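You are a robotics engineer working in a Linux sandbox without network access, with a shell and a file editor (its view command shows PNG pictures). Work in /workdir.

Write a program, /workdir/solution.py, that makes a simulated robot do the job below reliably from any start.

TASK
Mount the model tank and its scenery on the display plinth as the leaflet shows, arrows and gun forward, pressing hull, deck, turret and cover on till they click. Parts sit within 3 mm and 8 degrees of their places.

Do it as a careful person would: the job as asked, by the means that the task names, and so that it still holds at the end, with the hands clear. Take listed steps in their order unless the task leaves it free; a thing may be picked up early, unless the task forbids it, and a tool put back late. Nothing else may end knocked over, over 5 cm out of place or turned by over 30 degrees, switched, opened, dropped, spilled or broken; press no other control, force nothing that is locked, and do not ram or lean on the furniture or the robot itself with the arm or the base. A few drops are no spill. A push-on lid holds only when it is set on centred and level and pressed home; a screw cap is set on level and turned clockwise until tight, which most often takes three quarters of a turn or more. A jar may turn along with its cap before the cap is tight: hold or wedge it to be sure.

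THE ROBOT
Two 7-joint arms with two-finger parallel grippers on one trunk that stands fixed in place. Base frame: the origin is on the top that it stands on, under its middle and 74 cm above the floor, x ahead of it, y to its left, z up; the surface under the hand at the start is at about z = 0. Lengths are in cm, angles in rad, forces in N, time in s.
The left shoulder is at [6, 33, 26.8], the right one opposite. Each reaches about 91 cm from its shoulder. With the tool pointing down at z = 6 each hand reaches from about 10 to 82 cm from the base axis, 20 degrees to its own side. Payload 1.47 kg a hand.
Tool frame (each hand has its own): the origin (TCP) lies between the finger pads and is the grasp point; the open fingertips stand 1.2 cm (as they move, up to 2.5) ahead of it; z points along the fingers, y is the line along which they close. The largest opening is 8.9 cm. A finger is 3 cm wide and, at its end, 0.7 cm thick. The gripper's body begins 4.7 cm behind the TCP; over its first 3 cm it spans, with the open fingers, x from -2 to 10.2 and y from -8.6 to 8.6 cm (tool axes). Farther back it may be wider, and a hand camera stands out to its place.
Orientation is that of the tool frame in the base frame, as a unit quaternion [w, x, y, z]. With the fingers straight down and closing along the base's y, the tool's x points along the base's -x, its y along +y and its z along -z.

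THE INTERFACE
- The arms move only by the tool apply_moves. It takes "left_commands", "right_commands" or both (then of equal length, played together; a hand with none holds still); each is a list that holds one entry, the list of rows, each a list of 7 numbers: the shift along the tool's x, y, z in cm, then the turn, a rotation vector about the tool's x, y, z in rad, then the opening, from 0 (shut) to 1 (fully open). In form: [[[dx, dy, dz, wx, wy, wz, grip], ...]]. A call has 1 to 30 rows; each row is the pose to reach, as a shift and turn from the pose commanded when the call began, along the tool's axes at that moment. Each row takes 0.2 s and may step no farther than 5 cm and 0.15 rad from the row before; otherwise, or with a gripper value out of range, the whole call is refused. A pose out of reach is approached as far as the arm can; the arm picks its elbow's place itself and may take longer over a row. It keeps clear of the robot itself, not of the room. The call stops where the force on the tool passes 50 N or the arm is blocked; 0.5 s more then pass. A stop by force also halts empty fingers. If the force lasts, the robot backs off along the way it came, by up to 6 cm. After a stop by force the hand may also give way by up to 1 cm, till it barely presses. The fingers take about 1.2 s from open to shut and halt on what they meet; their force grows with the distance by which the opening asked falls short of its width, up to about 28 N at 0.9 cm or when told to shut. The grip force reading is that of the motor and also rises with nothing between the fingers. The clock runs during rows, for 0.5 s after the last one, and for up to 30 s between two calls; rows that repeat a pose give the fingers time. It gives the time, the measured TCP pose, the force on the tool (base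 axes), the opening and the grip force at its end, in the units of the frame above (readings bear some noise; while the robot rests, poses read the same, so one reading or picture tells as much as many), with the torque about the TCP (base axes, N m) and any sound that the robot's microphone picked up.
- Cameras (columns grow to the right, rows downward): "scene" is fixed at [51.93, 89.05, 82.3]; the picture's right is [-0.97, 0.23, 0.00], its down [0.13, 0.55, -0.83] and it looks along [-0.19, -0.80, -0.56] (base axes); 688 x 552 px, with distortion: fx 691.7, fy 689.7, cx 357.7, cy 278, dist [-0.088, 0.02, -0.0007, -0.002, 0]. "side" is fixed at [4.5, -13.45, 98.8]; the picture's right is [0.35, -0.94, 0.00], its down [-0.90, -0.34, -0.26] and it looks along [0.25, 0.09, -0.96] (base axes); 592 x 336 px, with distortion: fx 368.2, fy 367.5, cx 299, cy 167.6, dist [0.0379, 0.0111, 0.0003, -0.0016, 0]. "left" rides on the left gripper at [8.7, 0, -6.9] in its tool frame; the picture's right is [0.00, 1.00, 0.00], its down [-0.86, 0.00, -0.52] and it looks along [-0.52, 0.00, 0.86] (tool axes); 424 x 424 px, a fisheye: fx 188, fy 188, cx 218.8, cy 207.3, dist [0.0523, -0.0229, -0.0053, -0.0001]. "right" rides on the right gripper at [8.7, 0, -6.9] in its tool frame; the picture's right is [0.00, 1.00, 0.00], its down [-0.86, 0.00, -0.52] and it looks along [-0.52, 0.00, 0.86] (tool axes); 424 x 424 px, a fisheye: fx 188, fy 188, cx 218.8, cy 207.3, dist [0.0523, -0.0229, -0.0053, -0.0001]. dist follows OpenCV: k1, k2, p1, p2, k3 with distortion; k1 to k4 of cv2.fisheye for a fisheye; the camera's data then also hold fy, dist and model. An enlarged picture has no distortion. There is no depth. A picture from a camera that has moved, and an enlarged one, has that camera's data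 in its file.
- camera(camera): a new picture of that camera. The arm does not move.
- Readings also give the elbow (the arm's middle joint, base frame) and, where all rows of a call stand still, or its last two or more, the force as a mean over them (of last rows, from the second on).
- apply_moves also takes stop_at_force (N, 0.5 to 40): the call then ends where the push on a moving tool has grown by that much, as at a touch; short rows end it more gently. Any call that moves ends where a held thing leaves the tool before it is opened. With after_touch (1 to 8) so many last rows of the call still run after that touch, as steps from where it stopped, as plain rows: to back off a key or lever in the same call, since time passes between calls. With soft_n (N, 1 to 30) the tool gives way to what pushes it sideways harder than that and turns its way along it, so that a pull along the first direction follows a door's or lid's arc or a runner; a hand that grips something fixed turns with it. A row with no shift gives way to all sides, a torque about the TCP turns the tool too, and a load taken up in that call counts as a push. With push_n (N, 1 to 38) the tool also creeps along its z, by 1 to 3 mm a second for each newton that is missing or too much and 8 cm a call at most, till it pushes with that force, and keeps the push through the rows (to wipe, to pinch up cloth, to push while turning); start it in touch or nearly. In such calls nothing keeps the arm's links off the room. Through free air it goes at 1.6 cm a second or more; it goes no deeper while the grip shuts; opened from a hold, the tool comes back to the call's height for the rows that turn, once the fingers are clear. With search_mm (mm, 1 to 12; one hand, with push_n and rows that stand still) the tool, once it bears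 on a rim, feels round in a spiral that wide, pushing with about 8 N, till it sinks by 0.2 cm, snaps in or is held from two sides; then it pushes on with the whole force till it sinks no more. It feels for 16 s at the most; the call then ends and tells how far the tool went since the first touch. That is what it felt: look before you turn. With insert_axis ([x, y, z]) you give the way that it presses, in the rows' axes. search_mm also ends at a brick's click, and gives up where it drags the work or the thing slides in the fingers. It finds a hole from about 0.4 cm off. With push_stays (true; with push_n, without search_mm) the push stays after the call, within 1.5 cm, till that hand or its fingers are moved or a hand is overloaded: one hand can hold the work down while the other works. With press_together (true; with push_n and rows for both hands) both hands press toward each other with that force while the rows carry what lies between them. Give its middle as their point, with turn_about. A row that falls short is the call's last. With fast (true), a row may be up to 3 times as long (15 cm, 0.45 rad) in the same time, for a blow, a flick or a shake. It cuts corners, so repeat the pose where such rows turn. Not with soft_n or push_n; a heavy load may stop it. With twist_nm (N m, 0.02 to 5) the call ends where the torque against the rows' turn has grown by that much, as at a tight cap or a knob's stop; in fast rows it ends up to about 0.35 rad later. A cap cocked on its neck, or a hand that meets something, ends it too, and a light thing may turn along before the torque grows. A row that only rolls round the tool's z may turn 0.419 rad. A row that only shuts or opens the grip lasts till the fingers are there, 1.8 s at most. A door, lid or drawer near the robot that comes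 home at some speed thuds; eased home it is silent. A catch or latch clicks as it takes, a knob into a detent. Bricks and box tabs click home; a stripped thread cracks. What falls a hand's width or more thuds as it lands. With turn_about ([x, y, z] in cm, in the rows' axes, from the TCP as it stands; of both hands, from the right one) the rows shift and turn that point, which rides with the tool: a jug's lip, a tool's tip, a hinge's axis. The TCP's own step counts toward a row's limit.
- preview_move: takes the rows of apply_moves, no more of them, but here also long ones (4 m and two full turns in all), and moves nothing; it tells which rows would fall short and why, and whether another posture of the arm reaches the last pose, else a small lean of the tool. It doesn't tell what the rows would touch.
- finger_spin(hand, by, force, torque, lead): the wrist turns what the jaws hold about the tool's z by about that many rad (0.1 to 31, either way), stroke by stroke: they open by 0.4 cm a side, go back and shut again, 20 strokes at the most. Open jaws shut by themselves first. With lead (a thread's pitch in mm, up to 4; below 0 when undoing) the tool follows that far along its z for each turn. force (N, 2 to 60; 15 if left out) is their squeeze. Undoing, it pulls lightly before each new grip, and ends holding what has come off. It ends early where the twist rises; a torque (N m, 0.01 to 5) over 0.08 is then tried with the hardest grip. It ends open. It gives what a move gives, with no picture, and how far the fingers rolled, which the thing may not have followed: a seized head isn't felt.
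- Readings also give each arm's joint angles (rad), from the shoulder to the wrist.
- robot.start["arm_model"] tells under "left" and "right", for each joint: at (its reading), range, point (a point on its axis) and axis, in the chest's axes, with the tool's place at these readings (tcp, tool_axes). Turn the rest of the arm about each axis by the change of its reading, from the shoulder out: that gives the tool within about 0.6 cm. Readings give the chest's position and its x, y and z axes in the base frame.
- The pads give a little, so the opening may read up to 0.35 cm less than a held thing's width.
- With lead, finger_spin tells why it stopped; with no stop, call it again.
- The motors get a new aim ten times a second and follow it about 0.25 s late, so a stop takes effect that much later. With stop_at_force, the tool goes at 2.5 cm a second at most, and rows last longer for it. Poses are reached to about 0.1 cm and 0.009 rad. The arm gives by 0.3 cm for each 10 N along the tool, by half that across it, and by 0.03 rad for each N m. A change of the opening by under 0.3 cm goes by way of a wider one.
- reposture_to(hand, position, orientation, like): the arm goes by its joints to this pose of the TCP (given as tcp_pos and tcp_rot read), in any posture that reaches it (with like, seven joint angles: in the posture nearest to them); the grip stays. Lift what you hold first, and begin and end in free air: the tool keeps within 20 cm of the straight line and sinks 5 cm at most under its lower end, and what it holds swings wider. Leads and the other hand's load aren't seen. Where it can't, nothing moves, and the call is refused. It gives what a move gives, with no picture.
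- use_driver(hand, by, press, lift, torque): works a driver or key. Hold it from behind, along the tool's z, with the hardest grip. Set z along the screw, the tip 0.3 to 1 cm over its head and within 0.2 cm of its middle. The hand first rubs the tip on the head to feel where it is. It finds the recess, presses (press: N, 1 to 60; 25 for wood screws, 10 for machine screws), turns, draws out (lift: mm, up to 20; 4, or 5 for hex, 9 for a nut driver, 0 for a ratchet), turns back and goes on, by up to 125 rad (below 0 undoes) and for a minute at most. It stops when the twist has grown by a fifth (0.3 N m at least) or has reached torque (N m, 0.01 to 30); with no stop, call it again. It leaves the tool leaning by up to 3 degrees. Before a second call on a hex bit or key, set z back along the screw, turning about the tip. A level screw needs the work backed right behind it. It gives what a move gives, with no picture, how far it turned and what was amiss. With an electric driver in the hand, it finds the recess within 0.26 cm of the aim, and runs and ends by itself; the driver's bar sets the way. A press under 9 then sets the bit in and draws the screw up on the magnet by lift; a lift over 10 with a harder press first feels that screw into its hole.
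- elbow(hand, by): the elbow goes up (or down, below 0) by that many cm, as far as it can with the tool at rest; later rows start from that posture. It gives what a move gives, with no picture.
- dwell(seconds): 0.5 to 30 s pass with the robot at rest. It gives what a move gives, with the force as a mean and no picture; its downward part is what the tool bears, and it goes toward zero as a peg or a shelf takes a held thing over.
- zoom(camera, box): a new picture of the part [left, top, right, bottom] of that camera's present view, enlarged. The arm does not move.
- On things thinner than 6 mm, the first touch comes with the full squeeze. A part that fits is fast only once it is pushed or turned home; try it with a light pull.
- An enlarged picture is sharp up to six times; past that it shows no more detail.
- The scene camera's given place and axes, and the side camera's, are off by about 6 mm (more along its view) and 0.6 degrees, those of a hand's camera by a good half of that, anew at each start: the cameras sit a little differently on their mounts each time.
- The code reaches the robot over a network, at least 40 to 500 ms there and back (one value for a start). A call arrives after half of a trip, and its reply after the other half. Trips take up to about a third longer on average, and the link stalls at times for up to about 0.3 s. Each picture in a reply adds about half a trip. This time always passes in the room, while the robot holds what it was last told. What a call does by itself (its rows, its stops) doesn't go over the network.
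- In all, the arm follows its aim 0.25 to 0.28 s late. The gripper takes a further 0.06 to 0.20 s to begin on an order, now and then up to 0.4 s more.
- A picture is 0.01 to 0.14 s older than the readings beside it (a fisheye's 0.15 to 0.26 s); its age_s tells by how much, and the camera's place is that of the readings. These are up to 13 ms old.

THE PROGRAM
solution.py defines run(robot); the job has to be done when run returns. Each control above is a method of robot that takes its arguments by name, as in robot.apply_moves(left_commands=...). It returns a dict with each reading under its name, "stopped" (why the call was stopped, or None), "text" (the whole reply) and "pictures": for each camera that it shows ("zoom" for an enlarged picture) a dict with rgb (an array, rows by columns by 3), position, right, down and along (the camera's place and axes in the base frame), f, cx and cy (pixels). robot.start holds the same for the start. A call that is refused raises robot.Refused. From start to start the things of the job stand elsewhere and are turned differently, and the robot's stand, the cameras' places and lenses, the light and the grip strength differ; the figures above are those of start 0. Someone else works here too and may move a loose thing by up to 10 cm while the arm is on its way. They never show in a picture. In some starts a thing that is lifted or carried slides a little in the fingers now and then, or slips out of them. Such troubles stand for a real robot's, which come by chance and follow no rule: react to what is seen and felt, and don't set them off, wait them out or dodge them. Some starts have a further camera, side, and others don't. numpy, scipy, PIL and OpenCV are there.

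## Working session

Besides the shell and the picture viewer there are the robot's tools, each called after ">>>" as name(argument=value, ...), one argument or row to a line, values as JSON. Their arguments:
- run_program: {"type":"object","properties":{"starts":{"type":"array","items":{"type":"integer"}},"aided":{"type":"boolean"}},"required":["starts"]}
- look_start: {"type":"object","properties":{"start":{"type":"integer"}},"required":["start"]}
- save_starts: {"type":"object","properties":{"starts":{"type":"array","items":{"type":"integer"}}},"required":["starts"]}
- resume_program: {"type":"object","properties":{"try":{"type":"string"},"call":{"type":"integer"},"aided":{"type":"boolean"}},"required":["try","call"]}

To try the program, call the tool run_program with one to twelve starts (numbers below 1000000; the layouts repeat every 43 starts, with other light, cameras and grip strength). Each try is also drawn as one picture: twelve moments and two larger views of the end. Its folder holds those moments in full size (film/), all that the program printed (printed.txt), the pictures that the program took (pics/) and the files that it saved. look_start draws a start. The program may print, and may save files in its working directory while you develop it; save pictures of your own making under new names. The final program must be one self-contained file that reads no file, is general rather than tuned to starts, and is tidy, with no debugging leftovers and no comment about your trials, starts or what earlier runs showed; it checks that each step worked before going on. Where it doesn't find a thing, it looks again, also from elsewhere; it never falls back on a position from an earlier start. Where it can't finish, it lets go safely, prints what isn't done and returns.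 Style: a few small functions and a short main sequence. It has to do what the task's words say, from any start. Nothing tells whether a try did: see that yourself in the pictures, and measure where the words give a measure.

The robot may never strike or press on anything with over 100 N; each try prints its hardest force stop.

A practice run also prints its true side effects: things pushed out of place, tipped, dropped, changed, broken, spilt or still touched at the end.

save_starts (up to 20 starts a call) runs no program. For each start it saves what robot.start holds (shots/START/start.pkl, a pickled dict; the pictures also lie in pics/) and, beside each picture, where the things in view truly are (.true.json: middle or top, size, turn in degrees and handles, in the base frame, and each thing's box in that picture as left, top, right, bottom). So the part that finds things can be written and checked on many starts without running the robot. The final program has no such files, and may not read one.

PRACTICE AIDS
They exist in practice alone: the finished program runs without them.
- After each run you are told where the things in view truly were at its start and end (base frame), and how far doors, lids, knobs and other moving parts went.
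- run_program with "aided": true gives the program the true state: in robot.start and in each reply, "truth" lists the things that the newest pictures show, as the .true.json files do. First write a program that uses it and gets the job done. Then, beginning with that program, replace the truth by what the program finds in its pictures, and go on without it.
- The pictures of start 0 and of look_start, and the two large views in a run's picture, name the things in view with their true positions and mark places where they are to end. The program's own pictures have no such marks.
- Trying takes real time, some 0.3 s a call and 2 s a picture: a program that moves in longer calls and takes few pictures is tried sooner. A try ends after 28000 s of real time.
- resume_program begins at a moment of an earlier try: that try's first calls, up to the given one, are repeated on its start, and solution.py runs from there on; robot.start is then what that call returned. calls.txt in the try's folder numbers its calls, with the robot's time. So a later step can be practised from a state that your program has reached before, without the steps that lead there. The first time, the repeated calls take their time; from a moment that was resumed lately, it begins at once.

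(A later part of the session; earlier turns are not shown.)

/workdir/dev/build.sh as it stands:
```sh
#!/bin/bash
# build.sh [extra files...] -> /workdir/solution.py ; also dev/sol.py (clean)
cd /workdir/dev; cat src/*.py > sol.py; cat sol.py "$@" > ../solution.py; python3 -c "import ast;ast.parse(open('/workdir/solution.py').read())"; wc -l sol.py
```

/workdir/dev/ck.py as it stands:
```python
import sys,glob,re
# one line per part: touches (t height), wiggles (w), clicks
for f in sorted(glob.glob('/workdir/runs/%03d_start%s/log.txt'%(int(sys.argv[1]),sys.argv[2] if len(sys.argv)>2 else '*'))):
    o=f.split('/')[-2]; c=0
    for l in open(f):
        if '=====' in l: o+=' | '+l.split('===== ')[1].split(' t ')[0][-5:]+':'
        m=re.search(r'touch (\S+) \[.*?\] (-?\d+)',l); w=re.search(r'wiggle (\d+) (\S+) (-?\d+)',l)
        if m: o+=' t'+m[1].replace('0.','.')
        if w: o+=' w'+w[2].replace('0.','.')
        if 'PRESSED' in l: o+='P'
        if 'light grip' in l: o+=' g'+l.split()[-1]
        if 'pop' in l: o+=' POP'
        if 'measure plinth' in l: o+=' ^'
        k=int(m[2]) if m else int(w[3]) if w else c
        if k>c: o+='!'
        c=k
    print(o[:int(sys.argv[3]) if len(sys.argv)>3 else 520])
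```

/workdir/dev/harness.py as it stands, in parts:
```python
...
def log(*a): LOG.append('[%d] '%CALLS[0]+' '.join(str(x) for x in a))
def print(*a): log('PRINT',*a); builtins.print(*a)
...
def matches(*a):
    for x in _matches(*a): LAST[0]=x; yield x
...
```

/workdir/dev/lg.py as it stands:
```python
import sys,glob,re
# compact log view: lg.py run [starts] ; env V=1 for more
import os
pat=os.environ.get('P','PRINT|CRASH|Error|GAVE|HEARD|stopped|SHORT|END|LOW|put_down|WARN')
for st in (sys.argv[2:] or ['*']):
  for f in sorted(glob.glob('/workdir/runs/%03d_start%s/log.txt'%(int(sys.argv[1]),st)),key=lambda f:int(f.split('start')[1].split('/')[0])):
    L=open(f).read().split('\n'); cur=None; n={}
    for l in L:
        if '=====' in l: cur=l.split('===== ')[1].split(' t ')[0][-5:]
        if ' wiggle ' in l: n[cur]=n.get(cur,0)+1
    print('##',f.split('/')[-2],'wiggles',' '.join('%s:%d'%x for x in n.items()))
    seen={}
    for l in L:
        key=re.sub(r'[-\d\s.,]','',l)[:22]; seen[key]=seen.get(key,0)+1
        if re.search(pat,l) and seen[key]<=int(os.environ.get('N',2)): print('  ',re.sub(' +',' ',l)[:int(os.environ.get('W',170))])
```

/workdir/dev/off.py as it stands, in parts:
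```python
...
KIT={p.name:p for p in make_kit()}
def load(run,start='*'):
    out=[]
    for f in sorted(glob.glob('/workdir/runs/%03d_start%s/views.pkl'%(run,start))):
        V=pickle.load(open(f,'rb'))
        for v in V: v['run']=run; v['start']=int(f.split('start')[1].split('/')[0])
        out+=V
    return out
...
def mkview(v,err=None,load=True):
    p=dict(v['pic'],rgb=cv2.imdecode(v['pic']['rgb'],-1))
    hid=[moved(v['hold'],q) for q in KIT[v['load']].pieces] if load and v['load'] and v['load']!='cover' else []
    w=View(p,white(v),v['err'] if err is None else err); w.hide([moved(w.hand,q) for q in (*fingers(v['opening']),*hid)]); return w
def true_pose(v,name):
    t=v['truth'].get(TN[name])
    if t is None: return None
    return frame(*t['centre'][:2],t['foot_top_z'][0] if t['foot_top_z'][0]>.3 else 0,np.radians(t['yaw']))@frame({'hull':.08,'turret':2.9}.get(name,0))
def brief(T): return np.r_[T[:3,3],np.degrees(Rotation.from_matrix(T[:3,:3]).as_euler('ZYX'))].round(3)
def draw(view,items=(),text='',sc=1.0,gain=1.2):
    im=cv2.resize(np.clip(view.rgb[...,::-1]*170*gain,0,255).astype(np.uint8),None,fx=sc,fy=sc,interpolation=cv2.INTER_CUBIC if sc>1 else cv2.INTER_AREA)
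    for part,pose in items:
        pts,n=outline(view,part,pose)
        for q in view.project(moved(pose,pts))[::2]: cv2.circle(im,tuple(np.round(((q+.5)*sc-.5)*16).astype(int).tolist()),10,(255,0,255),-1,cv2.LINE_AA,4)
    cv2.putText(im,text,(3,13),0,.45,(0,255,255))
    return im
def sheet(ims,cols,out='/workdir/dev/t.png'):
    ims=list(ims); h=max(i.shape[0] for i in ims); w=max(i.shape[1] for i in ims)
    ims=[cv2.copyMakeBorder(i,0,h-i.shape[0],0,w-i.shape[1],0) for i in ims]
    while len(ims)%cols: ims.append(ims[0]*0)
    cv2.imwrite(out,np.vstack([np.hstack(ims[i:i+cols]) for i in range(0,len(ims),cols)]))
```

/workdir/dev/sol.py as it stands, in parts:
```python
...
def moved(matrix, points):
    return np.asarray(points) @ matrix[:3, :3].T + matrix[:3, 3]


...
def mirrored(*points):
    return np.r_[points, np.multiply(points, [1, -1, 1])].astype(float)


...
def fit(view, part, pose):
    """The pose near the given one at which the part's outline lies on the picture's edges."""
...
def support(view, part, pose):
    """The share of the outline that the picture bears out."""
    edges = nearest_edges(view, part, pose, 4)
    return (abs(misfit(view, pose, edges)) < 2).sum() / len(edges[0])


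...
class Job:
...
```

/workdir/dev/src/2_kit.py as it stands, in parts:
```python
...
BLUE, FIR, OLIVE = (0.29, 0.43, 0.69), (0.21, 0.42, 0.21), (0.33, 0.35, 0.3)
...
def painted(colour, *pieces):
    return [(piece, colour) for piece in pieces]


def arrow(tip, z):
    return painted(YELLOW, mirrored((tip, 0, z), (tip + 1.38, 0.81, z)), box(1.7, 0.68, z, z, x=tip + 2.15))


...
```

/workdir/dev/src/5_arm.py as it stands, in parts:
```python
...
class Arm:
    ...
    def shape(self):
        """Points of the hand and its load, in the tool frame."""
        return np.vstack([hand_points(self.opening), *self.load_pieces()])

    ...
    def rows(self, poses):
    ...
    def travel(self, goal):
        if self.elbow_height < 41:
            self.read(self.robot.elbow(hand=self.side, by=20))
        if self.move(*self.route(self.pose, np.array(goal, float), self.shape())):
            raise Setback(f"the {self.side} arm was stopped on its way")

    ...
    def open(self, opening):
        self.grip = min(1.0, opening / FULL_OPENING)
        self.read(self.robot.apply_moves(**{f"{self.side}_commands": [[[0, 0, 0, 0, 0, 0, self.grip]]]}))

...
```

```bash
cd /workdir/dev; W=150 python3 lg.py 37; python3 ck.py 37 '*' 420
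```

```text
## 037_start50 wiggles wall:1 plate:1 drums:1 cover:1
   [75] left [37.29 12.25 10.65] F [0.0, 0.0, -0.7] w 0.0 stopped in row 12 (left hand): the held thing left the tool; the comma 
   [75] PRINT Setback: the wall slipped out of the fingers.
   [112] put_down [ 32.45 -11.94 0.54 -0. 0. 95. ] ([32.4, -13.0, 0.4], 180.0, 95, [-0.1, 1.0])
   [134] put_down [ 32.46 -12.88 0. 0. 0. 0. ] ([32.4, -12.8, 1.2], -180.0, 0, [0.0, 2.3])
   [182] WARN elbow right [19.99, -10.82, 40.61] [22.78, 30.27, 5.92] [0.888, 0.934, 0.646, 1.311, -0.579, 1.084, -0.794]
   [183] WARN elbow right [20.12, -10.67, 40.36] [22.75, 30.35, 5.16] [0.894, 0.948, 0.639, 1.307, -0.585, 1.073, -0.792]
   [327] PRINT All parts are mounted.
   [327] END real 991 cpu 46 pics 82
## 037_start55 wiggles wall:1 plate:1 drums:1 tree:1 hull:1 urret:1
   [52] WARN elbow right [-15.72, -18.27, 40.97] [26.42, -25.27, 13.99] [-0.45, -1.199, 0.82, 2.929, 0.773, 1.342, -1.37]
   [246] PRINT All parts are mounted.
   [246] END real 748 cpu 36 pics 61
## 037_start58 wiggles wall:1
   [37] inspect name plate [ 24. -42.] 0.70 LOW ('err', [0.35, -0.37, 0.0, -1.0])
   [52] WARN elbow right [-18.38, -22.01, 39.77] [24.24, -22.37, 13.98] [-0.283, -1.239, 0.812, 2.944, 0.773, 1.377, -1.1]
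   [92] inspect name plate [ 24. -43.] 0.72 LOW ('err', [-0.03, 0.07, 0.0, -1.0])
   [128] PRINT Setback: the name plate is nowhere to be seen.
   [172] PRINT Setback: the name plate is nowhere to be seen.
   [614] GAVE UP name plate ('off', [17.58, 8.66, -1.3, -69.0], 'tilt', 0)
   [615] PRINT Not mounted: name plate, drums, tree, hull, deck, turret, cover.
   [615] END real 1297 cpu 156 pics 285
## 037_start60 wiggles wall:1 plate:1 drums:1 hull:7 urret:1 cover:3
   [147] WARN elbow right [5.23, -60.46, 38.81] [22.88, -22.6, 5.94] [1.361, -1.222, -1.183, 3.082, -1.166, 1.244, -0.276]
   [148] WARN elbow right [5.66, -60.19, 39.0] [22.9, -22.33, 5.93] [1.379, -1.211, -1.183, 3.079, -1.166, 1.236, -0.262]
   [223] PRINT Setback: the hull did not go into its seat.
   [229] put_down [ 28.57 -49.95 0. -67.06 0. 0. ] ([28.8, -50.3, 0.9], -67.0, 0, [0.0, 1.8])
   [344] PRINT All parts are mounted.
   [344] END real 1007 cpu 37 pics 70
## 037_start62 wiggles wall:1 plate:1 drums:1 tree:1 hull:1 cover:1
   [55] inspect wall [ 58. -36.] 0.48 LOW ('err', [-22.22, 21.8, 0.0, 179.0])
   [59] inspect wall [ 35. -33.] 0.34 LOW ('err', [-34.55, 0.89, 0.0, 69.0])
   [105] WARN elbow right [-12.57, -54.36, 35.76] [20.04, -36.07, 6.38] [0.688, -1.346, -1.143, 3.081, -1.025, 1.552, 0.513]
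   [106] WARN elbow right [-12.66, -54.2, 35.7] [20.1, -36.28, 6.28] [0.681, -1.342, -1.152, 3.079, -1.035, 1.55, 0.506]
   [260] right [ 19.03 -17.52 5.39] F [-0.3, 0.1, 0.0] w 7.39 None ['SHORT']
   [276] PRINT All parts are mounted.
   [276] END real 854 cpu 42 pics 76
## 037_start64 wiggles wall:1 plate:1 drums:1 tree:1
   [17] inspect name plate [ 25. -52.] 0.82 LOW ('err', [-0.59, 0.22, 0.0, 179.0])
   [58] WARN elbow right [-17.63, -18.4, 37.27] [24.75, -23.18, 13.98] [-0.408, -1.312, 0.867, 2.93, 0.836, 1.45, 0.48]
   [95] inspect name plate [ 24. -53.] 0.82 LOW ('err', [-0.11, 0.02, 0.0, 179.0])
   [148] WARN elbow right [1.54, -59.58, 39.45] [24.64, -24.42, 9.95] [1.23, -1.236, -0.967, 3.025, -0.939, 1.304, -0.246]
   [191] put_down [ 43.27 -13.28 0. 0. 0. 0. ] ([43.2, -13.2, 0.9], 0.0, 0, [0.0, 1.8])
   [200] left [ 21.41 -19.78 24.03] F [0.6, -0.2, 0.4] w 8.87 None ['SHORT']
   [200] PRINT Setback: the left arm fell short.
   [212] left [ 21.26 -19.79 23.87] F [-0.1, 0.0, -0.7] w 8.87 None ['SHORT']
   [212] PRINT Setback: the left arm fell short.
   [322] GAVE UP hull ('off', [21.65, -17.2, -1.8, -79.0], 'tilt', 0)
   [324] PRINT Not mounted: hull, deck, turret, cover.
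   [324] END real 1001 cpu 51 pics 86
## 037_start67 wiggles wall:1 plate:1
   [118] left [ 22.16 -24.93 14.04] F [1.0, 0.2, 1.0] w 8.86 None ['SHORT']
   [118] PRINT Setback: the left arm fell short.
   [121] left [ 22.19 -24.81 14.39] F [-0.4, 0.5, -0.1] w 8.86 None ['SHORT']
   [137] PRINT Setback: the left arm fell short.
   [188] WARN elbow left [29.79, 20.39, 39.54] [26.79, -20.99, 23.68] [0.297, 1.145, 1.703, 1.454, -1.159, 1.744, -1.609]
   [189] WARN elbow left [31.75, 19.49, 33.56] [26.53, -22.69, 10.17] [0.3, 1.337, 1.559, 1.574, -1.339, 1.557, -1.676]
   [352] left [ 23.18 -30.18 9.09] F [-0.2, -0.3, -0.7] w 0.0 stopped in row 7 (left hand): the held thing left the tool; the comman HEARD thud 
   [352] PRINT Setback: the drums slipped out of the fingers.
   [354] GAVE UP drums ('off', [18.37, 15.29, -1.3, 152.0], 'tilt', 106)
   [356] PRINT Not mounted: drums, tree, hull, deck, turret, cover.
   [356] END real 1016 cpu 54 pics 112
## 037_start68 wiggles wall:1 plate:1 drums:2 tree:1 hull:1
   [52] WARN elbow right [-22.1, -35.94, 35.65] [14.41, -14.59, 14.03] [0.246, -1.388, 0.857, 2.951, 0.845, 1.511, -1.438]
   [62] PRINT Setback: the views of the plinth do not agree.
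   [72] WARN elbow right [-10.03, -55.07, 38.37] [26.74, -39.7, 26.86] [0.834, -1.319, -0.625, 2.578, -0.613, 1.782, -1.056]
   [296] PRINT All parts are mounted.
   [296] END real 922 cpu 39 pics 79
## 037_start78 wiggles wall:1 plate:1 drums:1 deck:1 urret:1
   [52] WARN elbow right [-21.17, -26.03, 36.31] [20.64, -18.14, 13.97] [-0.11, -1.356, 0.876, 2.937, 0.852, 1.485, -1.203]
   [130] right [ 22.95 -33.31 4.99] F [0.0, -0.3, 0.0] w 0.83 None ['SHORT']
   [149] WARN elbow right [-8.91, -56.51, 37.2] [25.38, -32.45, 5.95] [0.836, -1.274, -1.192, 3.093, -1.182, 1.297, 0.332]
   [209] measure turret 0.65 WARN lost fit moved 2.39 ('err', [-4.99, 0.14, 0.0, 0.86])
   [209] PRINT Setback: the turret is not between the fingers.
   [242] left [ 22.26 -26.68 20.59] F [-1.2, -0.6, 0.0] w 8.9 None ['SHORT']
   [242] PRINT Setback: the left arm fell short.
   [289] left [ 20.72 -25.64 19.42] F [0.6, 0.0, 0.2] w 7.35 None ['SHORT']
   [290] PRINT All parts are mounted.
   [290] END real 894 cpu 38 pics 75
## 037_start85 wiggles wall:1 drums:1 hull:1
   [121] right [ 26.41 -55.45 7.46] F [-0.9, 1.0, 0.0] w 0.0 stopped in row 10 (right hand): the held thing left the tool; the comm 
   [121] PRINT Setback: the drums slipped out of the fingers.
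   [131] inspect drums [ 26. -55.] 0.80 LOW ([25.55, -55.61, 1.8, 180.0], 'lying', ([25.6, -55.7, 2.2], -92.0, 79, [1.3, 3.2]))
   [135] inspect drums [ 60. -66.] 0.52 LOW ([59.58, -65.86, -0.0, 80.0], 'lying', ([25.6, -55.7, 2.2], -92.0, 79, [1.3, 3.2]))
   [163] put_down [ 26.52 -64.97 0.89 -45. 0. 106. ] ([25.5, -66.1, 0.7], -45.0, 106, [-0.4, 1.7])
   [185] put_down [ 25.43 -66.14 0. -45. 0. -0. ] ([25.3, -66.1, 0.9], -46.0, 0, [0.0, 1.8])
   [199] measure drums 0.15 WARN lost fit moved 0.77 ('err', [7.07, 1.38, 0.0, 175.62])
   [199] PRINT Setback: the drums is not between the fingers.
   [341] PRINT All parts are mounted.
   [341] END real 988 cpu 74 pics 90
037_start50 | wall: t-.02 t.05 ^ t.84 t.75 w.33 t.33 | plate: ^ t.64 t.53 w.14 t.15 | drums: ^ t.52 t.41 w.02 t.03 | tree: ^ t.45 t-.06 | hull: ^ g5.5 t-.00! | deck: ^ g5.5 t.47! | urret: ^ g0.1 t.38! | cover: ^ g5.0 t.74 w.63 t.49!
037_start55 | wall: ^ t.49 t.37 w-.03 t-.04 | plate: ^ t.50 t.35 w-.01 t-.02 | drums: ^ t.45 t.42 w-.06 t-.06 | tree: ^ t.54 t.47 w.03 t.03 | hull: ^ g3.3 t.06 w-.15! | deck: ^ g6.6 t-.01! | urret: ^ g4.5 t.24 w-.05! | cover: ^ g5.6 t-.04!
037_start58 | wall: ^ t.48 t.40 w-.02 t-.02 | plate:
037_start60 | wall: ^ t.50 t.38 w.00 t.00 | plate: ^ t.52 t.42 w.04 t.04 | drums: ^ t.51 t.52 w.18 t.04 | tree: ^ t.47 t-.02 | hull: ^ g4.5 t.16 w.13 t.12 w.03 t.02 t.17P ^ g5.0 t.23 w.19 t.19 w.07 t.03 t.17P ^ g4.3 t.17 w.15 t.13 w.04 t.03 t.18P t.08 ^ g4.7 t.13 w-.09! | deck: ^ g4.6 t.01! | urret: ^ g4.6 t.29 w.09 t-.04! | cover: ^ g4.7 t.38 w.34 t.32 w.26 t.23 t.65P ^ g4.4 t-.08 w-.35!
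037_start62 | wall: ^ t.51 t.41 w.03 t.03 | plate: ^ t.47 t.46 w-.02 t-.02 | drums: ^ t.49 t.42 w-.02 t.01 | tree: ^ t.51 t.53 w.02 t.01 | hull: ^ g3.6 t.12 w.12 t-.04! | deck: ^ g3.3 t.01! | urret: ^ g3.4 t-.04! | cover: ^ g3.5 t.74 w.08 t-.06!
037_start64 | wall: ^ t.46 t.44 w-.04 t-.05 | plate: ^ t.51 t.45 w.37 t-.01 | drums: ^ t.51 t.39 w-.01 t-.01 | tree: ^ t.50 t.49 w-.00 t.01 | hull: t.00
037_start67 | wall: ^ t.50 t.41 w-.04 t.01 | plate: ^ t.49 t.38 w-.02 t-.01 | drums: ^
037_start68 | wall: ^ t.48 t.43 w.01 t-.02 | plate: ^ t.54 t.48 w.03 t.03 | drums: ^ t.46 t.48 w.38 t.31 w-.05 t-.05 | tree: ^ t.47 t.49 w.00 t.00 | hull: ^ g7.7 t.17 w.09 t-.05! | deck: ^ g3.8 t-.03! | urret: ^ g4.9 t-.02! | cover: ^ g4.7 t-.02!
037_start78 | wall: ^ t.50 t.38 w-.00 t-.00 | plate: ^ t.53 t.52 w-.00 t-.00 | drums: ^ t.38 t.36 w.16 t-.13 | tree: ^ t.45 t-.05 | hull: ^ g4.0 t.45! | deck: ^ g4.1 t.14 w-.07! | urret: ^ g4.1 t.41 w-.00! | cover: ^ g3.2 t-.07
037_start85 | wall: ^ t.84 t.80 w.30 t.30 | plate: ^ t.53 t.03 | drums: ^ t.51 t-.15 ^ t.56 t.47 w.06 t.06 | tree: ^ t.61 t.17 | hull: ^ g4.9 t.52 w.30! | deck: ^ g3.3 t-.01! | urret: ^ g4.6 t.03! | cover: ^ g4.2 t-.05!
```

```bash
cd /workdir/runs; sed -n '/===== drums/,$p' 037_start67/log.txt | grep -v 'PRINT\|inspect' | sed 's/  */ /g; s/left hand would fall short//; s/np.float64//' | cut -c1-175 | awk 'NR<=16 || NR>=c-12' c=$(sed -n '/===== drums/,$p' 037_start67/log.txt | grep -vc 'PRINT\|inspect')
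```

```text
[107] ===== drums t 257.6
[108] preview right right hand would fall short: row 7, 8, 9, 10, 11 (row 7: the arm would meet the other arm; short by 6.4 cm and 0.105 rad; another posture of the arm r
[108] preview right right hand would fall short: row 7, 8, 9, 10, 11 (row 7: the arm would meet the other arm; short by 5.8 cm and 0.087 rad; another posture of the arm r
[118] left [ 22.16 -24.93 14.04] F [1.0, 0.2, 1.0] w 8.86 None ['SHORT']
[121] left [ 22.19 -24.81 14.39] F [-0.4, 0.5, -0.1] w 8.86 None ['SHORT']
[128] preview right right hand would fall short: row 5, 6, 7, 8, 9, 10, 11 (row 5: the arm would meet the other arm; short by 2.7 cm and 0.105 rad; another posture of the
[128] preview right right hand would fall short: row 5, 6, 7, 8, 9, 10, 11, 18 (row 5: the arm would meet the other arm; short by 2.1 cm and 0.07 rad; another posture of 
[137] left [ 23.31 -22.66 13.86] F [-0.5, 0.8, 0.7] w 8.86 None ['SHORT']
[140] left [ 23.29 -22.64 14.9 ] F [0.5, 0.0, 0.3] w 8.86 None ['SHORT']
[147] preview right right hand would fall short: row 3, 4, 5, 6, 7, 8, 9, 10, 11, 12 (row 3: the arm would meet the other arm; short by 2.1 cm and 0.105 rad; another post
[147] preview right right hand would fall short: row 3, 4, 5, 6, 7, 8, 9, 10, 11, 18 (row 3: the arm would meet the other arm; short by 2.1 cm and 0.087 rad; another post
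[157] left [ 21.99 -25.35 14.09] F [-0.4, -0.5, -0.2] w 8.86 None ['SHORT']
[160] left [ 22.03 -25.34 14.17] F [-0.7, -1.3, 0.1] w 8.86 None ['SHORT']
[167] preview right right hand would fall short: row 3, 4, 5, 6, 7, 8, 9, 10, 11, 12 (row 3: the arm would meet the other arm; short by 2.1 cm and 0.105 rad; another post
[167] preview right right hand would fall short: row 3, 4, 5, 6, 7, 8, 9, 10, 11 (row 3: the arm would meet the other arm; short by 2.1 cm and 0.087 rad; another posture 
[177] left [ 21.51 -25.88 14.05] F [-0.4, -0.6, 0.0] w 8.86 None ['SHORT']
[338] calibrated left [ 0.001 -0.098 0.301 0.006 -0. 0.004] ('err', [-0.09, 0.13, 0.0, -0.22])
[338] choose 9 ('left', [14.12, 20.76, 3.61, 1.13, 0.38], [23.18, -30.3, 4.91, -1.59, 0.38], (4.5))
[340] measure drums 0.96 fit moved 0.04 ('err', [0.01, -0.1, 0.0, 0.07])
[344] measure drums 0.93 fit moved 0.04 ('err', [-0.01, -0.13, 0.0, 0.26])
[347] MOVED miniature oil drums [14.1, 20.9, 0.9] 63.0 -> [14.1, 20.8, 1.6] 63.0 0
[348] picked w 0.83
[349] SLID drums [-0.06 0.08 -0.01 4. ] hand tilt 0.38 z 11.1 tilt 4
[350] measure plinth 0.66 fit moved 0.13 ('err', [-0.22, 0.14, 0.0, -0.1])
[351] SLID drums [0.09 0.31 0.01 0. ] hand tilt 0.38 z 11.1 tilt 4
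[352] left [ 23.18 -30.18 9.09] F [-0.2, -0.3, -0.7] w 0.0 stopped in row 7 (left hand): the held thing left the tool; the comman HEARD thud 
[354] GAVE UP drums ('off', [18.37, 15.29, -1.3, 152.0], 'tilt', 106)
[355] WARN elbow left [-1.62, 60.38, 36.28] [31.08, 44.14, 36.56] [-1.948, 1.395, 2.539, 2.192, -0.745, 2.032, 0.07]
[356] END real 1016 cpu 54 pics 112
```

```bash
cd /workdir/runs; sed -n '/===== hull/,/===== deck/p' 037_start60/log.txt | sed 's/  */ /g; s/np.float64//' | cut -c1-150 | head -24;  sed -n '/===== cover/,$p' 037_start60/log.txt | sed 's/  */ /g; s/np.float64//' | cut -c1-150 | head -22
```

```text
[154] ===== hull t 317.7
[155] WARN elbow right [4.86, -60.78, 37.57] [22.96, -22.56, 9.78] [1.36, -1.307, -0.988, 3.042, -0.97, 1.363, -0.305]
[155] choose 9 ('right', [28.5, -50.32, 3.24, 2.01, -0.21], [30.25, -21.15, 5.04, 0.01, -0.21], (2.7))
[158] measure hull 0.95 fit moved 0.04 ('err', [-0.2, 0.04, 0.0, -0.24])
[162] measure hull 0.94 fit moved 0.10 ('err', [-0.41, 0.1, 0.0, -0.06])
[165] MOVED tracked lower hull [28.6, -50.3, 0.9] -67.0 -> [28.7, -50.3, 1.7] -67.0 0
[166] picked w 4.06
[168] measure plinth 0.78 fit moved 0.08 ('err', [-0.04, -0.1, 0.0, 0.21])
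[170] SLID hull [ 0. 0.18 -0.02 0. ] hand tilt -0.21 z 6.2 tilt 0
[171] light grip 4.5
[172] touch 0.16 [-0.2, 0.1, 0.3] 0 ('off', [0.33, 0.0, 0.2, 0.0], 'tilt', 0)
[173] wiggle 18 0.13 0
[174] touch 0.12 [0.2, -0.3, -0.1] 0 ('off', [0.53, 0.0, 0.2, 0.0], 'tilt', 0)
[175] MOVED display plinth [31.1, -21.3, 1.2] -180.0 -> [31.5, -21.1, 1.2] -180.0 0
[175] wiggle 28 0.03 0
[176] touch 0.02 [-0.4, 0.4, 0.6] 0 ('off', [0.93, 0.2, 0.1, 0.0], 'tilt', 1)
[180] touch 0.17 [-1.1, -1.0, 0.9] 0 None
[182] PRESSED hull 0 ('off', [0.93, 0.2, -0.1, 0.0], 'tilt', 2)
[187] measure plinth 0.78 fit moved 0.12 ('err', [-0.01, -0.01, 0.0, 0.41])
[190] light grip 5.0
[191] SLID hull [-0.02 -0.08 -0.08 -2. ] hand tilt -0.21 z 5.3 tilt 0
[191] touch 0.23 [0.7, -0.4, -0.2] 0 ('off', [0.33, 0.0, 0.2, 0.0], 'tilt', 0)
[192] wiggle 18 0.19 0
[193] touch 0.19 [0.2, 0.2, -1.3] 0 ('off', [0.33, 0.0, 0.2, 0.0], 'tilt', 0)
[301] ===== cover t 640.2
[302] choose 9 ('right', [31.21, -1.27, 5.12, -0.26, 0.0], [32.39, -20.96, 6.12, 0.0, 0.0], (0.2))
[304] measure cover 0.63 fit moved 0.09 ('err', [-0.12, 0.13, 0.0, 179.68])
[308] measure cover 0.72 fit moved 0.03 ('err', [-0.15, 0.13, 0.0, 179.69])
[311] MOVED clear display cover [31.2, -1.1, 2.9] -15.0 -> [31.2, -1.1, 3.6] -15.0 0
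[312] picked w 5.81
[314] measure plinth 0.63 fit moved 0.16 ('err', [-0.44, -0.08, 0.0, -0.56])
[317] light grip 4.7
[318] SLID cover [-0.02 -0.04 -0.02 2. ] hand tilt 0.00 z 6.5 tilt 2
[318] touch 0.38 [-0.3, -0.1, 0.6] 3 ('off', [-0.5, -0.09, 0.0, 180.0], 'tilt', 2)
[319] wiggle 18 0.34 3
[320] touch 0.32 [-0.5, -0.2, -0.1] 3 ('off', [-0.5, 0.0, 0.0, 180.0], 'tilt', 2)
[321] wiggle 28 0.26 3
[322] touch 0.23 [0.4, 0.6, -0.6] 3 ('off', [-0.5, 0.0, 0.0, 180.0], 'tilt', 2)
[326] touch 0.65 [-0.5, -0.3, 1.8] 3 None
[328] PRESSED cover 3 ('off', [-0.5, 0.0, 0.0, -179.0], 'tilt', 2)
[333] measure plinth 0.69 fit moved 0.20 ('err', [-0.04, -0.1, 0.0, 0.4])
[336] light grip 4.4
[338] SLID cover [ 0.07 0.05 0.05 -2. ] hand tilt 0.00 z 6.1 tilt 0
[338] touch -0.08 [-0.8, 0.0, -0.3] 3 ('off', [-0.1, 0.0, 0.1, 180.0], 'tilt', 0)
[339] wiggle 18 -0.35 4
[343] DONE cover ('off', [0.0, -0.0, 0.0, 180.0], 'tilt', 0)
```

```bash
cd /workdir/dev; python3 - <<'EOF'
from off import *
ims=[]
for s,calls,n in ((60,(158,162),'hull'),(60,(314,),'plinth'),(58,(35,37),'name plate'),(64,(17,),'name plate')):
    V=load(37,s)
    for v in V:
        if v['call'] in calls:
            w=mkview(v); ims.append(draw(w,[(KIT[n],true_pose(v,n))] if n!='name plate' else [],'%d %d'%(s,v['call']),sc=500/w.rgb.shape[1]))
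sheet(ims,3)
EOF
```

```text
(no output)
```

View /workdir/dev/t.png

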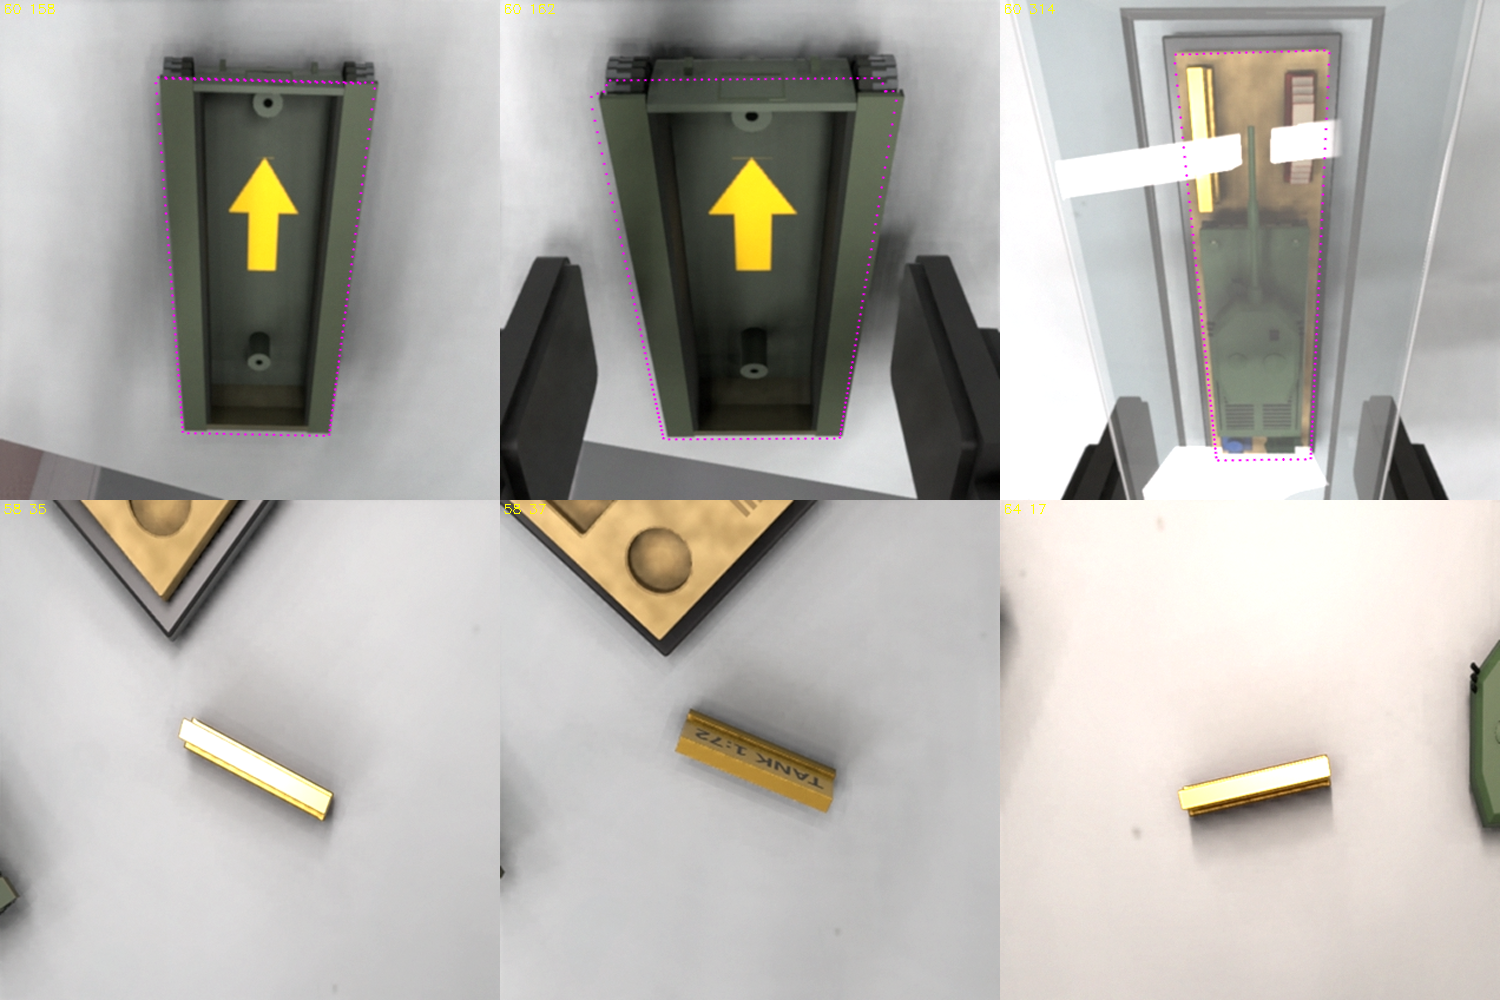

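```bash
cd /workdir/dev; cat > x4.py <<'EOF'

def _run(robot):
    job=Job(robot)
    for other,arm,sg,parks in ((job.right,job.left,-1,[(14,-70,30,-1.4,0),(14,-86,30,-1.4,0),(-10,-82,30,-1.8,0)]),(job.left,job.right,1,[(24,44,50,0,0),(44,48,46,0,0),(52,50,38,0,0)])):
        for pk in parks:
            other.travel(pk); arm.travel((31,0,14,sg*.9,0))
            log(other.side,pk,robot.last[other.side+'_elbow'])
            for y in (15,22,29,36):
                o='%3d '%y
                for z in (5,12,24):
                    for x in (10,14,18,22,26,32,38):
                        g=np.array([x,sg*y,z,sg*1.2,0.]); t=robot.robot.preview_move(**arm.rows([np.r_[31,0,z,sg*.9,0],g]))['text']
                        o+='.' if 'every row' in t else 'A' if 'other arm' in t else 'B' if 'body' in t else 'r'
                    o+=' '
                log(o)
EOF
./build.sh harness.py x4.py
```

```text
1028 sol.py
```

>>> run_program(
  starts=[0],
  aided=true,
)

```text
start 0: the program ran to its end; ended at 100 s after 517 calls; force stops 0; side effects: none; picture: runs/038_start0/film.png
truly, at the start (base frame, cm): display plinth middle [29.6, -13.4, 1.2], turned -180.0 degrees; miniature brick wall middle [33.8, 7.0, 1.2], turned -139.0 degrees; name plate middle [43.3, -4.6, 1.0], turned -153.0 degrees; miniature fir tree middle [48.4, -7.3, 2.1], turned 88.0 degrees; miniature oil drums middle [19.9, -2.7, 0.9], turned -32.0 degrees; tracked lower hull middle [8.2, -18.5, 0.9], turned 90.0 degrees; model deck middle [22.1, -27.9, 0.5], turned -56.0 degrees; model turret middle [43.6, -27.7, 0.7], turned 40.0 degrees; clear display cover middle [18.4, 11.4, 2.9], turned -53.0 degrees; display case leaflet middle [64.4, -8.6, 13.3], turned -89.0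 degrees; toy tank carton middle [67.0, 29.1, 15.0], turned -92.0 degrees
truly, at the end (base frame, cm): display plinth middle [29.6, -13.4, 1.2], turned -180.0 degrees; miniature brick wall middle [33.8, 7.0, 1.2], turned -139.0 degrees; name plate middle [43.3, -4.6, 1.0], turned -153.0 degrees; miniature fir tree middle [48.4, -7.3, 2.1], turned 88.0 degrees; miniature oil drums middle [19.9, -2.7, 0.9], turned -32.0 degrees; tracked lower hull middle [8.2, -18.5, 0.9], turned 90.0 degrees; model deck middle [22.1, -27.9, 0.5], turned -56.0 degrees; model turret middle [43.6, -27.7, 0.7], turned 40.0 degrees; clear display cover middle [18.4, 11.4, 2.9], turned -53.0 degrees; display case leaflet middle [64.4, -8.6, 13.3], turned -89.0 degrees; toy tank carton middle [67.0, 29.1, 15.0], turned -92.0 degrees; toy tank leaflet middle [63.9, 65.5, 13.3], turned -90.0 degrees; commander figure middle [45.0, 46.0, 1.7], turned -90.0 degrees; turret roof middle [36.6, 45.1, 0.8], turned -84.0 degrees; toy tank carton middle [67.0, 29.5, 5.0], turned -89.0 degrees; toy tank chassis middle [28.5, 62.5, 3.0], turned -90.0 degrees
```

```bash
cd /workdir/runs; cut -d']' -f2- 038*/log.txt | cut -c1-200; cd ../dev; cat > h1.py <<'EOF'
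from off import *
V=[v for r in (30,37) for v in load(r) if v['tag']=='hull' and v['stack'][-2:]==['pick','measure'] and 'tracked lower hull' in v['truth']]
pickle.dump(V,open('hullv.pkl','wb')); print(len(V))
ims=[]
for v in V:
    w=mkview(v); t=true_pose(v,'hull'); e=moved(inv(t),w.eye); p=fit(w,KIT['hull'],t)
    print(v['start'],e.round(1)[[0,2]],brief(inv(t)@p)[0].round(2),end=' | ')
EOF
python3 h1.py
```

```text
 right (14, -70, 30, -1.4, 0) [-0.38, -29.49, 55.76]
  15 ....... ....... A...... 
  22 AAA.... AAA.... AAAA... 
  29 AAA.... AAA.... AAAA..r 
  36 AAAA.rr AAA..rr AAArrrr 
 right (14, -86, 30, -1.4, 0) [10.68, -43.73, 54.48]
  15 ....... ....... AA..... 
  22 AAA.... AAA.... AAAA... 
  29 AAAA... AAAA... AAAAA.r 
  36 AAAA.rr AAAA.rr AAAArrr 
 right (-10, -82, 30, -1.8, 0) [6.58, -42.96, 54.9]
  15 ....... ....... ....... 
  22 AAA.... AAA.... AAAA... 
  29 AAAA... AAAA... AAAAA.r 
  36 AAAA.rr AAAA.rr AAAAArr 
 left (24, 44, 50, 0, 0) [-9.5, 36.78, 51.89]
  15 ....... ....... ....... 
  22 A...... AA..... AA..... 
  29 BBB.... AAA.... AAA...r 
  36 BBB..rr AAA..rr AAArrrr 
 left (44, 48, 46, 0, 0) [6.23, 35.64, 56.49]
  15 ....... ....... ....... 
  22 A...... A...... AA..... 
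  29 BBB.... AAA.... AAA...r 
  36 BBB..rr AAA..rr AAArrrr 
 left (52, 50, 38, 0, 0) [12.7, 34.61, 55.72]
  15 ....... ....... ....... 
  22 A...... AA..... AA..... 
  29 BBB.... AAA.... AAA...r 
  36 BBB..rr AAA..rr AAArrrr 
 END real 134 cpu 1 pics 0
30
44 [ 8.7 16.5] 0.15 | 44 [ 8.7 10.3] 0.2 | 45 [ 9.  16.4] 0.11 | 45 [ 8.8 10.5] 0.21 | 46 [-9.8 14.7] -0.11 | 46 [-10.    8.7] 0.04 | 46 [ 7.2 18.4] 0.19 | 46 [ 7.1 12.3] -0.0 | 49 [-8.8 16.4] -0.06 | 49 [-9.1 10.4] -0.18 | 51 [-8.6 16.5] -0.06 | 51 [-8.8 10.4] -0.12 | 50 [10.  14.8] 0.06 | 50 [9.9 8.8] 0.01 | 55 [10.2 14.8] 0.19 | 55 [10.1  8.8] 0.13 | 60 [-10.   14.9] -0.2 | 60 [-10.2   8.7] -0.17 | 60 [-8.7 16.8] -0.1 | 60 [-8.7 10.2] -0.16 | 62 [ 8.1 16.4] 0.17 | 62 [ 8.9 10.5] 0.09 | 64 [ 7.5 18.4] 0.01 | 64 [ 7.  12.3] -0.01 | 68 [-10.3  13.1] -0.11 | 68 [-10.8   6.9] -0.01 | 78 [-11.1  11.7] -0.13 | 78 [-11.2   5.6] -0.12 | 85 [-8.5 16.5] -0.0 | 85 [-8.7 10.5] -0.03 | 
```

```bash
cd /workdir/runs; for f in $(grep -l 'left the tool' */log.txt); do echo "## $f"; grep -A14 'left the tool' $f | grep 'left the tool\|MOVED\|recover\|inspect' | head -3 | sed 's/  */ /g; s/stopped in row.*tool//' | cut -c1-150; done | head -60
```

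```text
## 027_start1/log.txt
[81] right [ 46.25 -36.39 10.69] F [0.5, -0.2, -0.5] w 0.02 ; the comma 
[84] recover name plate ([46.3, -38.6, 0.4], -134.0, 96, [-0.1, 0.9])
## 027_start3/log.txt
[37] right [ 28.27 -27.68 11.02] F [0.0, 0.3, -0.8] w 0.0 ; the comm 
[40] recover wall ([31.4, -30.6, 1.2], 84.0, 0, [0.0, 2.3])
[306] right [19.39 18.07 12.51] F [0.3, -0.3, 0.0] w 0.0 ; the comma 
## 030_start44/log.txt
[218] right [29.2 21.27 12.62] F [-0.5, -0.2, -0.2] w 0.03 ; the comma 
[227] inspect cover [30. 21.] 0.69 ('err', [0.05, -0.08, 0.0, -2.0])
## 030_start51/log.txt
[180] right [34.07 -8.41 10.39] F [-0.6, 0.5, -0.3] w 0.38 ; the comm 
[189] inspect deck [ 34. -10.] 0.92 ([34.25, -10.41, 0.0, -10.0], 'up', ([34.2, -10.1, 1.2], -11.0, 10, [-0.1, 2.6]))
[197] MOVED model deck [34.2, -10.1, 1.2] -11.0 -> [34.2, -10.3, 1.2] -8.0 10
## 037_start50/log.txt
[75] left [37.29 12.25 10.65] F [0.0, 0.0, -0.7] w 0.0 ; the comma 
[84] inspect wall [43. 4.] 0.92 ([44.08, 2.47, 0.0, -60.0], 'lying', ([44.0, 2.0, 0.4], -149.0, 95, [-0.1, 1.0]))
[106] MOVED miniature brick wall [44.0, 1.9, 0.5] -149.0 -> [44.0, 1.9, 1.3] -149.0 95
## 037_start67/log.txt
[352] left [ 23.18 -30.18 9.09] F [-0.2, -0.3, -0.7] w 0.0 ; the comman HEARD thud 
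## 037_start85/log.txt
[121] right [ 26.41 -55.45 7.46] F [-0.9, 1.0, 0.0] w 0.0 ; the comm 
[131] inspect drums [ 26. -55.] 0.80 LOW ([25.55, -55.61, 1.8, 180.0], 'lying', ([25.6, -55.7, 2.2], -92.0, 79, [1.3, 3.2]))
[135] inspect drums [ 60. -66.] 0.52 LOW ([59.58, -65.86, -0.0, 80.0], 'lying', ([25.6, -55.7, 2.2], -92.0, 79, [1.3, 3.2]))
```

```bash
cd /workdir/dev; nproc; cat > h1.py <<'EOF'
from off import *
from multiprocessing import Pool
cv2.setNumThreads(1)
V=pickle.load(open('hullv.pkl','rb')); W=[mkview(v) for v in V]; T=[true_pose(v,'hull') for v in V]
def job(a):
    xf,xr,z,b=a; P=KIT['hull']
    P.pieces=[P.pieces[0],mirrored((-xf,2,1.4),(xr,2,1.4),(-xf,2,z),(xr,2,z),(-b,2,0),(b-.2,2,0))]; P.paints=painted(OLIVE,*P.pieces)+arrow(-2.77,.63)
    E=[]
    for w,t in zip(W,T):
        l,p=next(matches([w],P,[t],(2.5,2.5))); p=fit(w,P,p); E.append((moved(inv(t),w.eye)[0],(inv(t)@p)[0,3],support(w,P,p)))
    E=np.array(E); f=E[:,0]<0
    return a,'front %.2f+-%.2f sup %.2f  rear %.2f+-%.2f sup %.2f'%(E[f,1].mean(),E[f,1].std(),E[f,2].mean(),E[~f,1].mean(),E[~f,1].std(),E[~f,2].mean())
for r in Pool(4).map(job,[(x,x-.1,z,b) for x in (4.7,4.85,5.0,5.15) for z,b in ((.9,3.3),(.9,3.9),(.65,3.9))]): print(*r)
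EOF
python3 h1.py
```

```text
2
(4.7, 4.6000000000000005, 0.9, 3.3) front -0.15+-0.10 sup 0.70  rear 0.09+-0.08 sup 0.67
(4.7, 4.6000000000000005, 0.9, 3.9) front -0.15+-0.09 sup 0.70  rear 0.09+-0.08 sup 0.67
(4.7, 4.6000000000000005, 0.65, 3.9) front -0.14+-0.08 sup 0.69  rear 0.05+-0.09 sup 0.66
(4.85, 4.75, 0.9, 3.3) front -0.14+-0.09 sup 0.69  rear 0.04+-0.09 sup 0.66
(4.85, 4.75, 0.9, 3.9) front -0.13+-0.08 sup 0.69  rear 0.04+-0.09 sup 0.66
(4.85, 4.75, 0.65, 3.9) front -0.08+-0.08 sup 0.69  rear 0.02+-0.09 sup 0.65
(5.0, 4.9, 0.9, 3.3) front -0.04+-0.07 sup 0.73  rear -0.00+-0.10 sup 0.64
(5.0, 4.9, 0.9, 3.9) front -0.04+-0.06 sup 0.73  rear -0.00+-0.10 sup 0.64
(5.0, 4.9, 0.65, 3.9) front -0.04+-0.08 sup 0.71  rear -0.01+-0.08 sup 0.63
(5.15, 5.050000000000001, 0.9, 3.3) front -0.02+-0.09 sup 0.66  rear -0.02+-0.11 sup 0.61
(5.15, 5.050000000000001, 0.9, 3.9) front -0.02+-0.09 sup 0.66  rear -0.02+-0.11 sup 0.61
(5.15, 5.050000000000001, 0.65, 3.9) front -0.01+-0.11 sup 0.66  rear 0.05+-0.16 sup 0.60
```

```bash
cd /workdir/dev; cat > st.py <<'EOF'
import sys,glob,re,numpy as np
D={}
for r in sys.argv[1:]:
  for f in glob.glob('/workdir/runs/%03d_start*/log.txt'%int(r)):
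    cur=''
    for l in open(f):
        if '=====' in l: cur=l.split('===== ')[1].split(' t ')[0]
        m=re.search(r"measure (.*?) ([\d.]+)  fit.*'err', \[(.*)\]",l)
        if m:
            e=[float(x) for x in m[3].split(',')]; e[3]=(e[3]+90)%180-90
            D.setdefault(m[1]+('/'+cur if m[1]=='plinth' else ''),[]).append([float(m[2]),e[0],e[1],e[3]])
for k,v in sorted(D.items()):
    v=np.array(v); print('%-18s n%3d like %.2f-%.2f  rms %s max %s'%(k,len(v),v[:,0].min(),v[:,0].max(),np.sqrt((v[:,1:]**2).mean(0)).round(2),abs(v[:,1:]).max(0).round(2)))
EOF
python3 st.py 30 37
```

```text
cover              n 26 like 0.53-0.82  rms [0.12 0.11 0.32] max [0.28 0.22 0.62]
deck               n 41 like 0.83-0.97  rms [0.66 0.15 0.5 ] max [1.85 0.45 1.52]
drums              n 31 like 0.87-0.97  rms [0.11 0.08 0.28] max [0.25 0.14 0.66]
hull               n 30 like 0.91-0.95  rms [0.17 0.06 0.29] max [0.41 0.11 0.5 ]
name plate         n 28 like 0.83-0.94  rms [0.1  0.05 0.22] max [0.18 0.1  0.44]
plinth/cover       n 14 like 0.63-0.75  rms [0.14 0.07 0.34] max [0.44 0.13 0.56]
plinth/deck        n 46 like 0.49-0.87  rms [0.08 0.07 0.34] max [0.21 0.18 0.66]
plinth/drums       n 16 like 0.66-0.94  rms [0.09 0.08 0.33] max [0.22 0.15 0.58]
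plinth/hull        n 15 like 0.70-0.84  rms [0.06 0.08 0.37] max [0.11 0.16 0.58]
plinth/name plate  n 14 like 0.64-0.95  rms [0.06 0.06 0.31] max [0.11 0.11 0.63]
plinth/tree        n 13 like 0.90-0.95  rms [0.07 0.05 0.37] max [0.11 0.08 0.6 ]
plinth/turret      n 15 like 0.77-0.92  rms [0.17 0.08 0.27] max [0.57 0.16 0.54]
plinth/wall        n 15 like 0.60-0.94  rms [0.05 0.08 0.29] max [0.09 0.19 0.56]
tree               n 26 like 0.91-0.98  rms [ 0.06  0.1  50.87] max [ 0.1   0.18 85.16]
turret             n 25 like 0.90-0.97  rms [0.08 0.06 0.32] max [0.16 0.12 0.63]
wall               n 32 like 0.80-0.89  rms [0.12 0.06 0.87] max [0.23 0.14 4.45]
```

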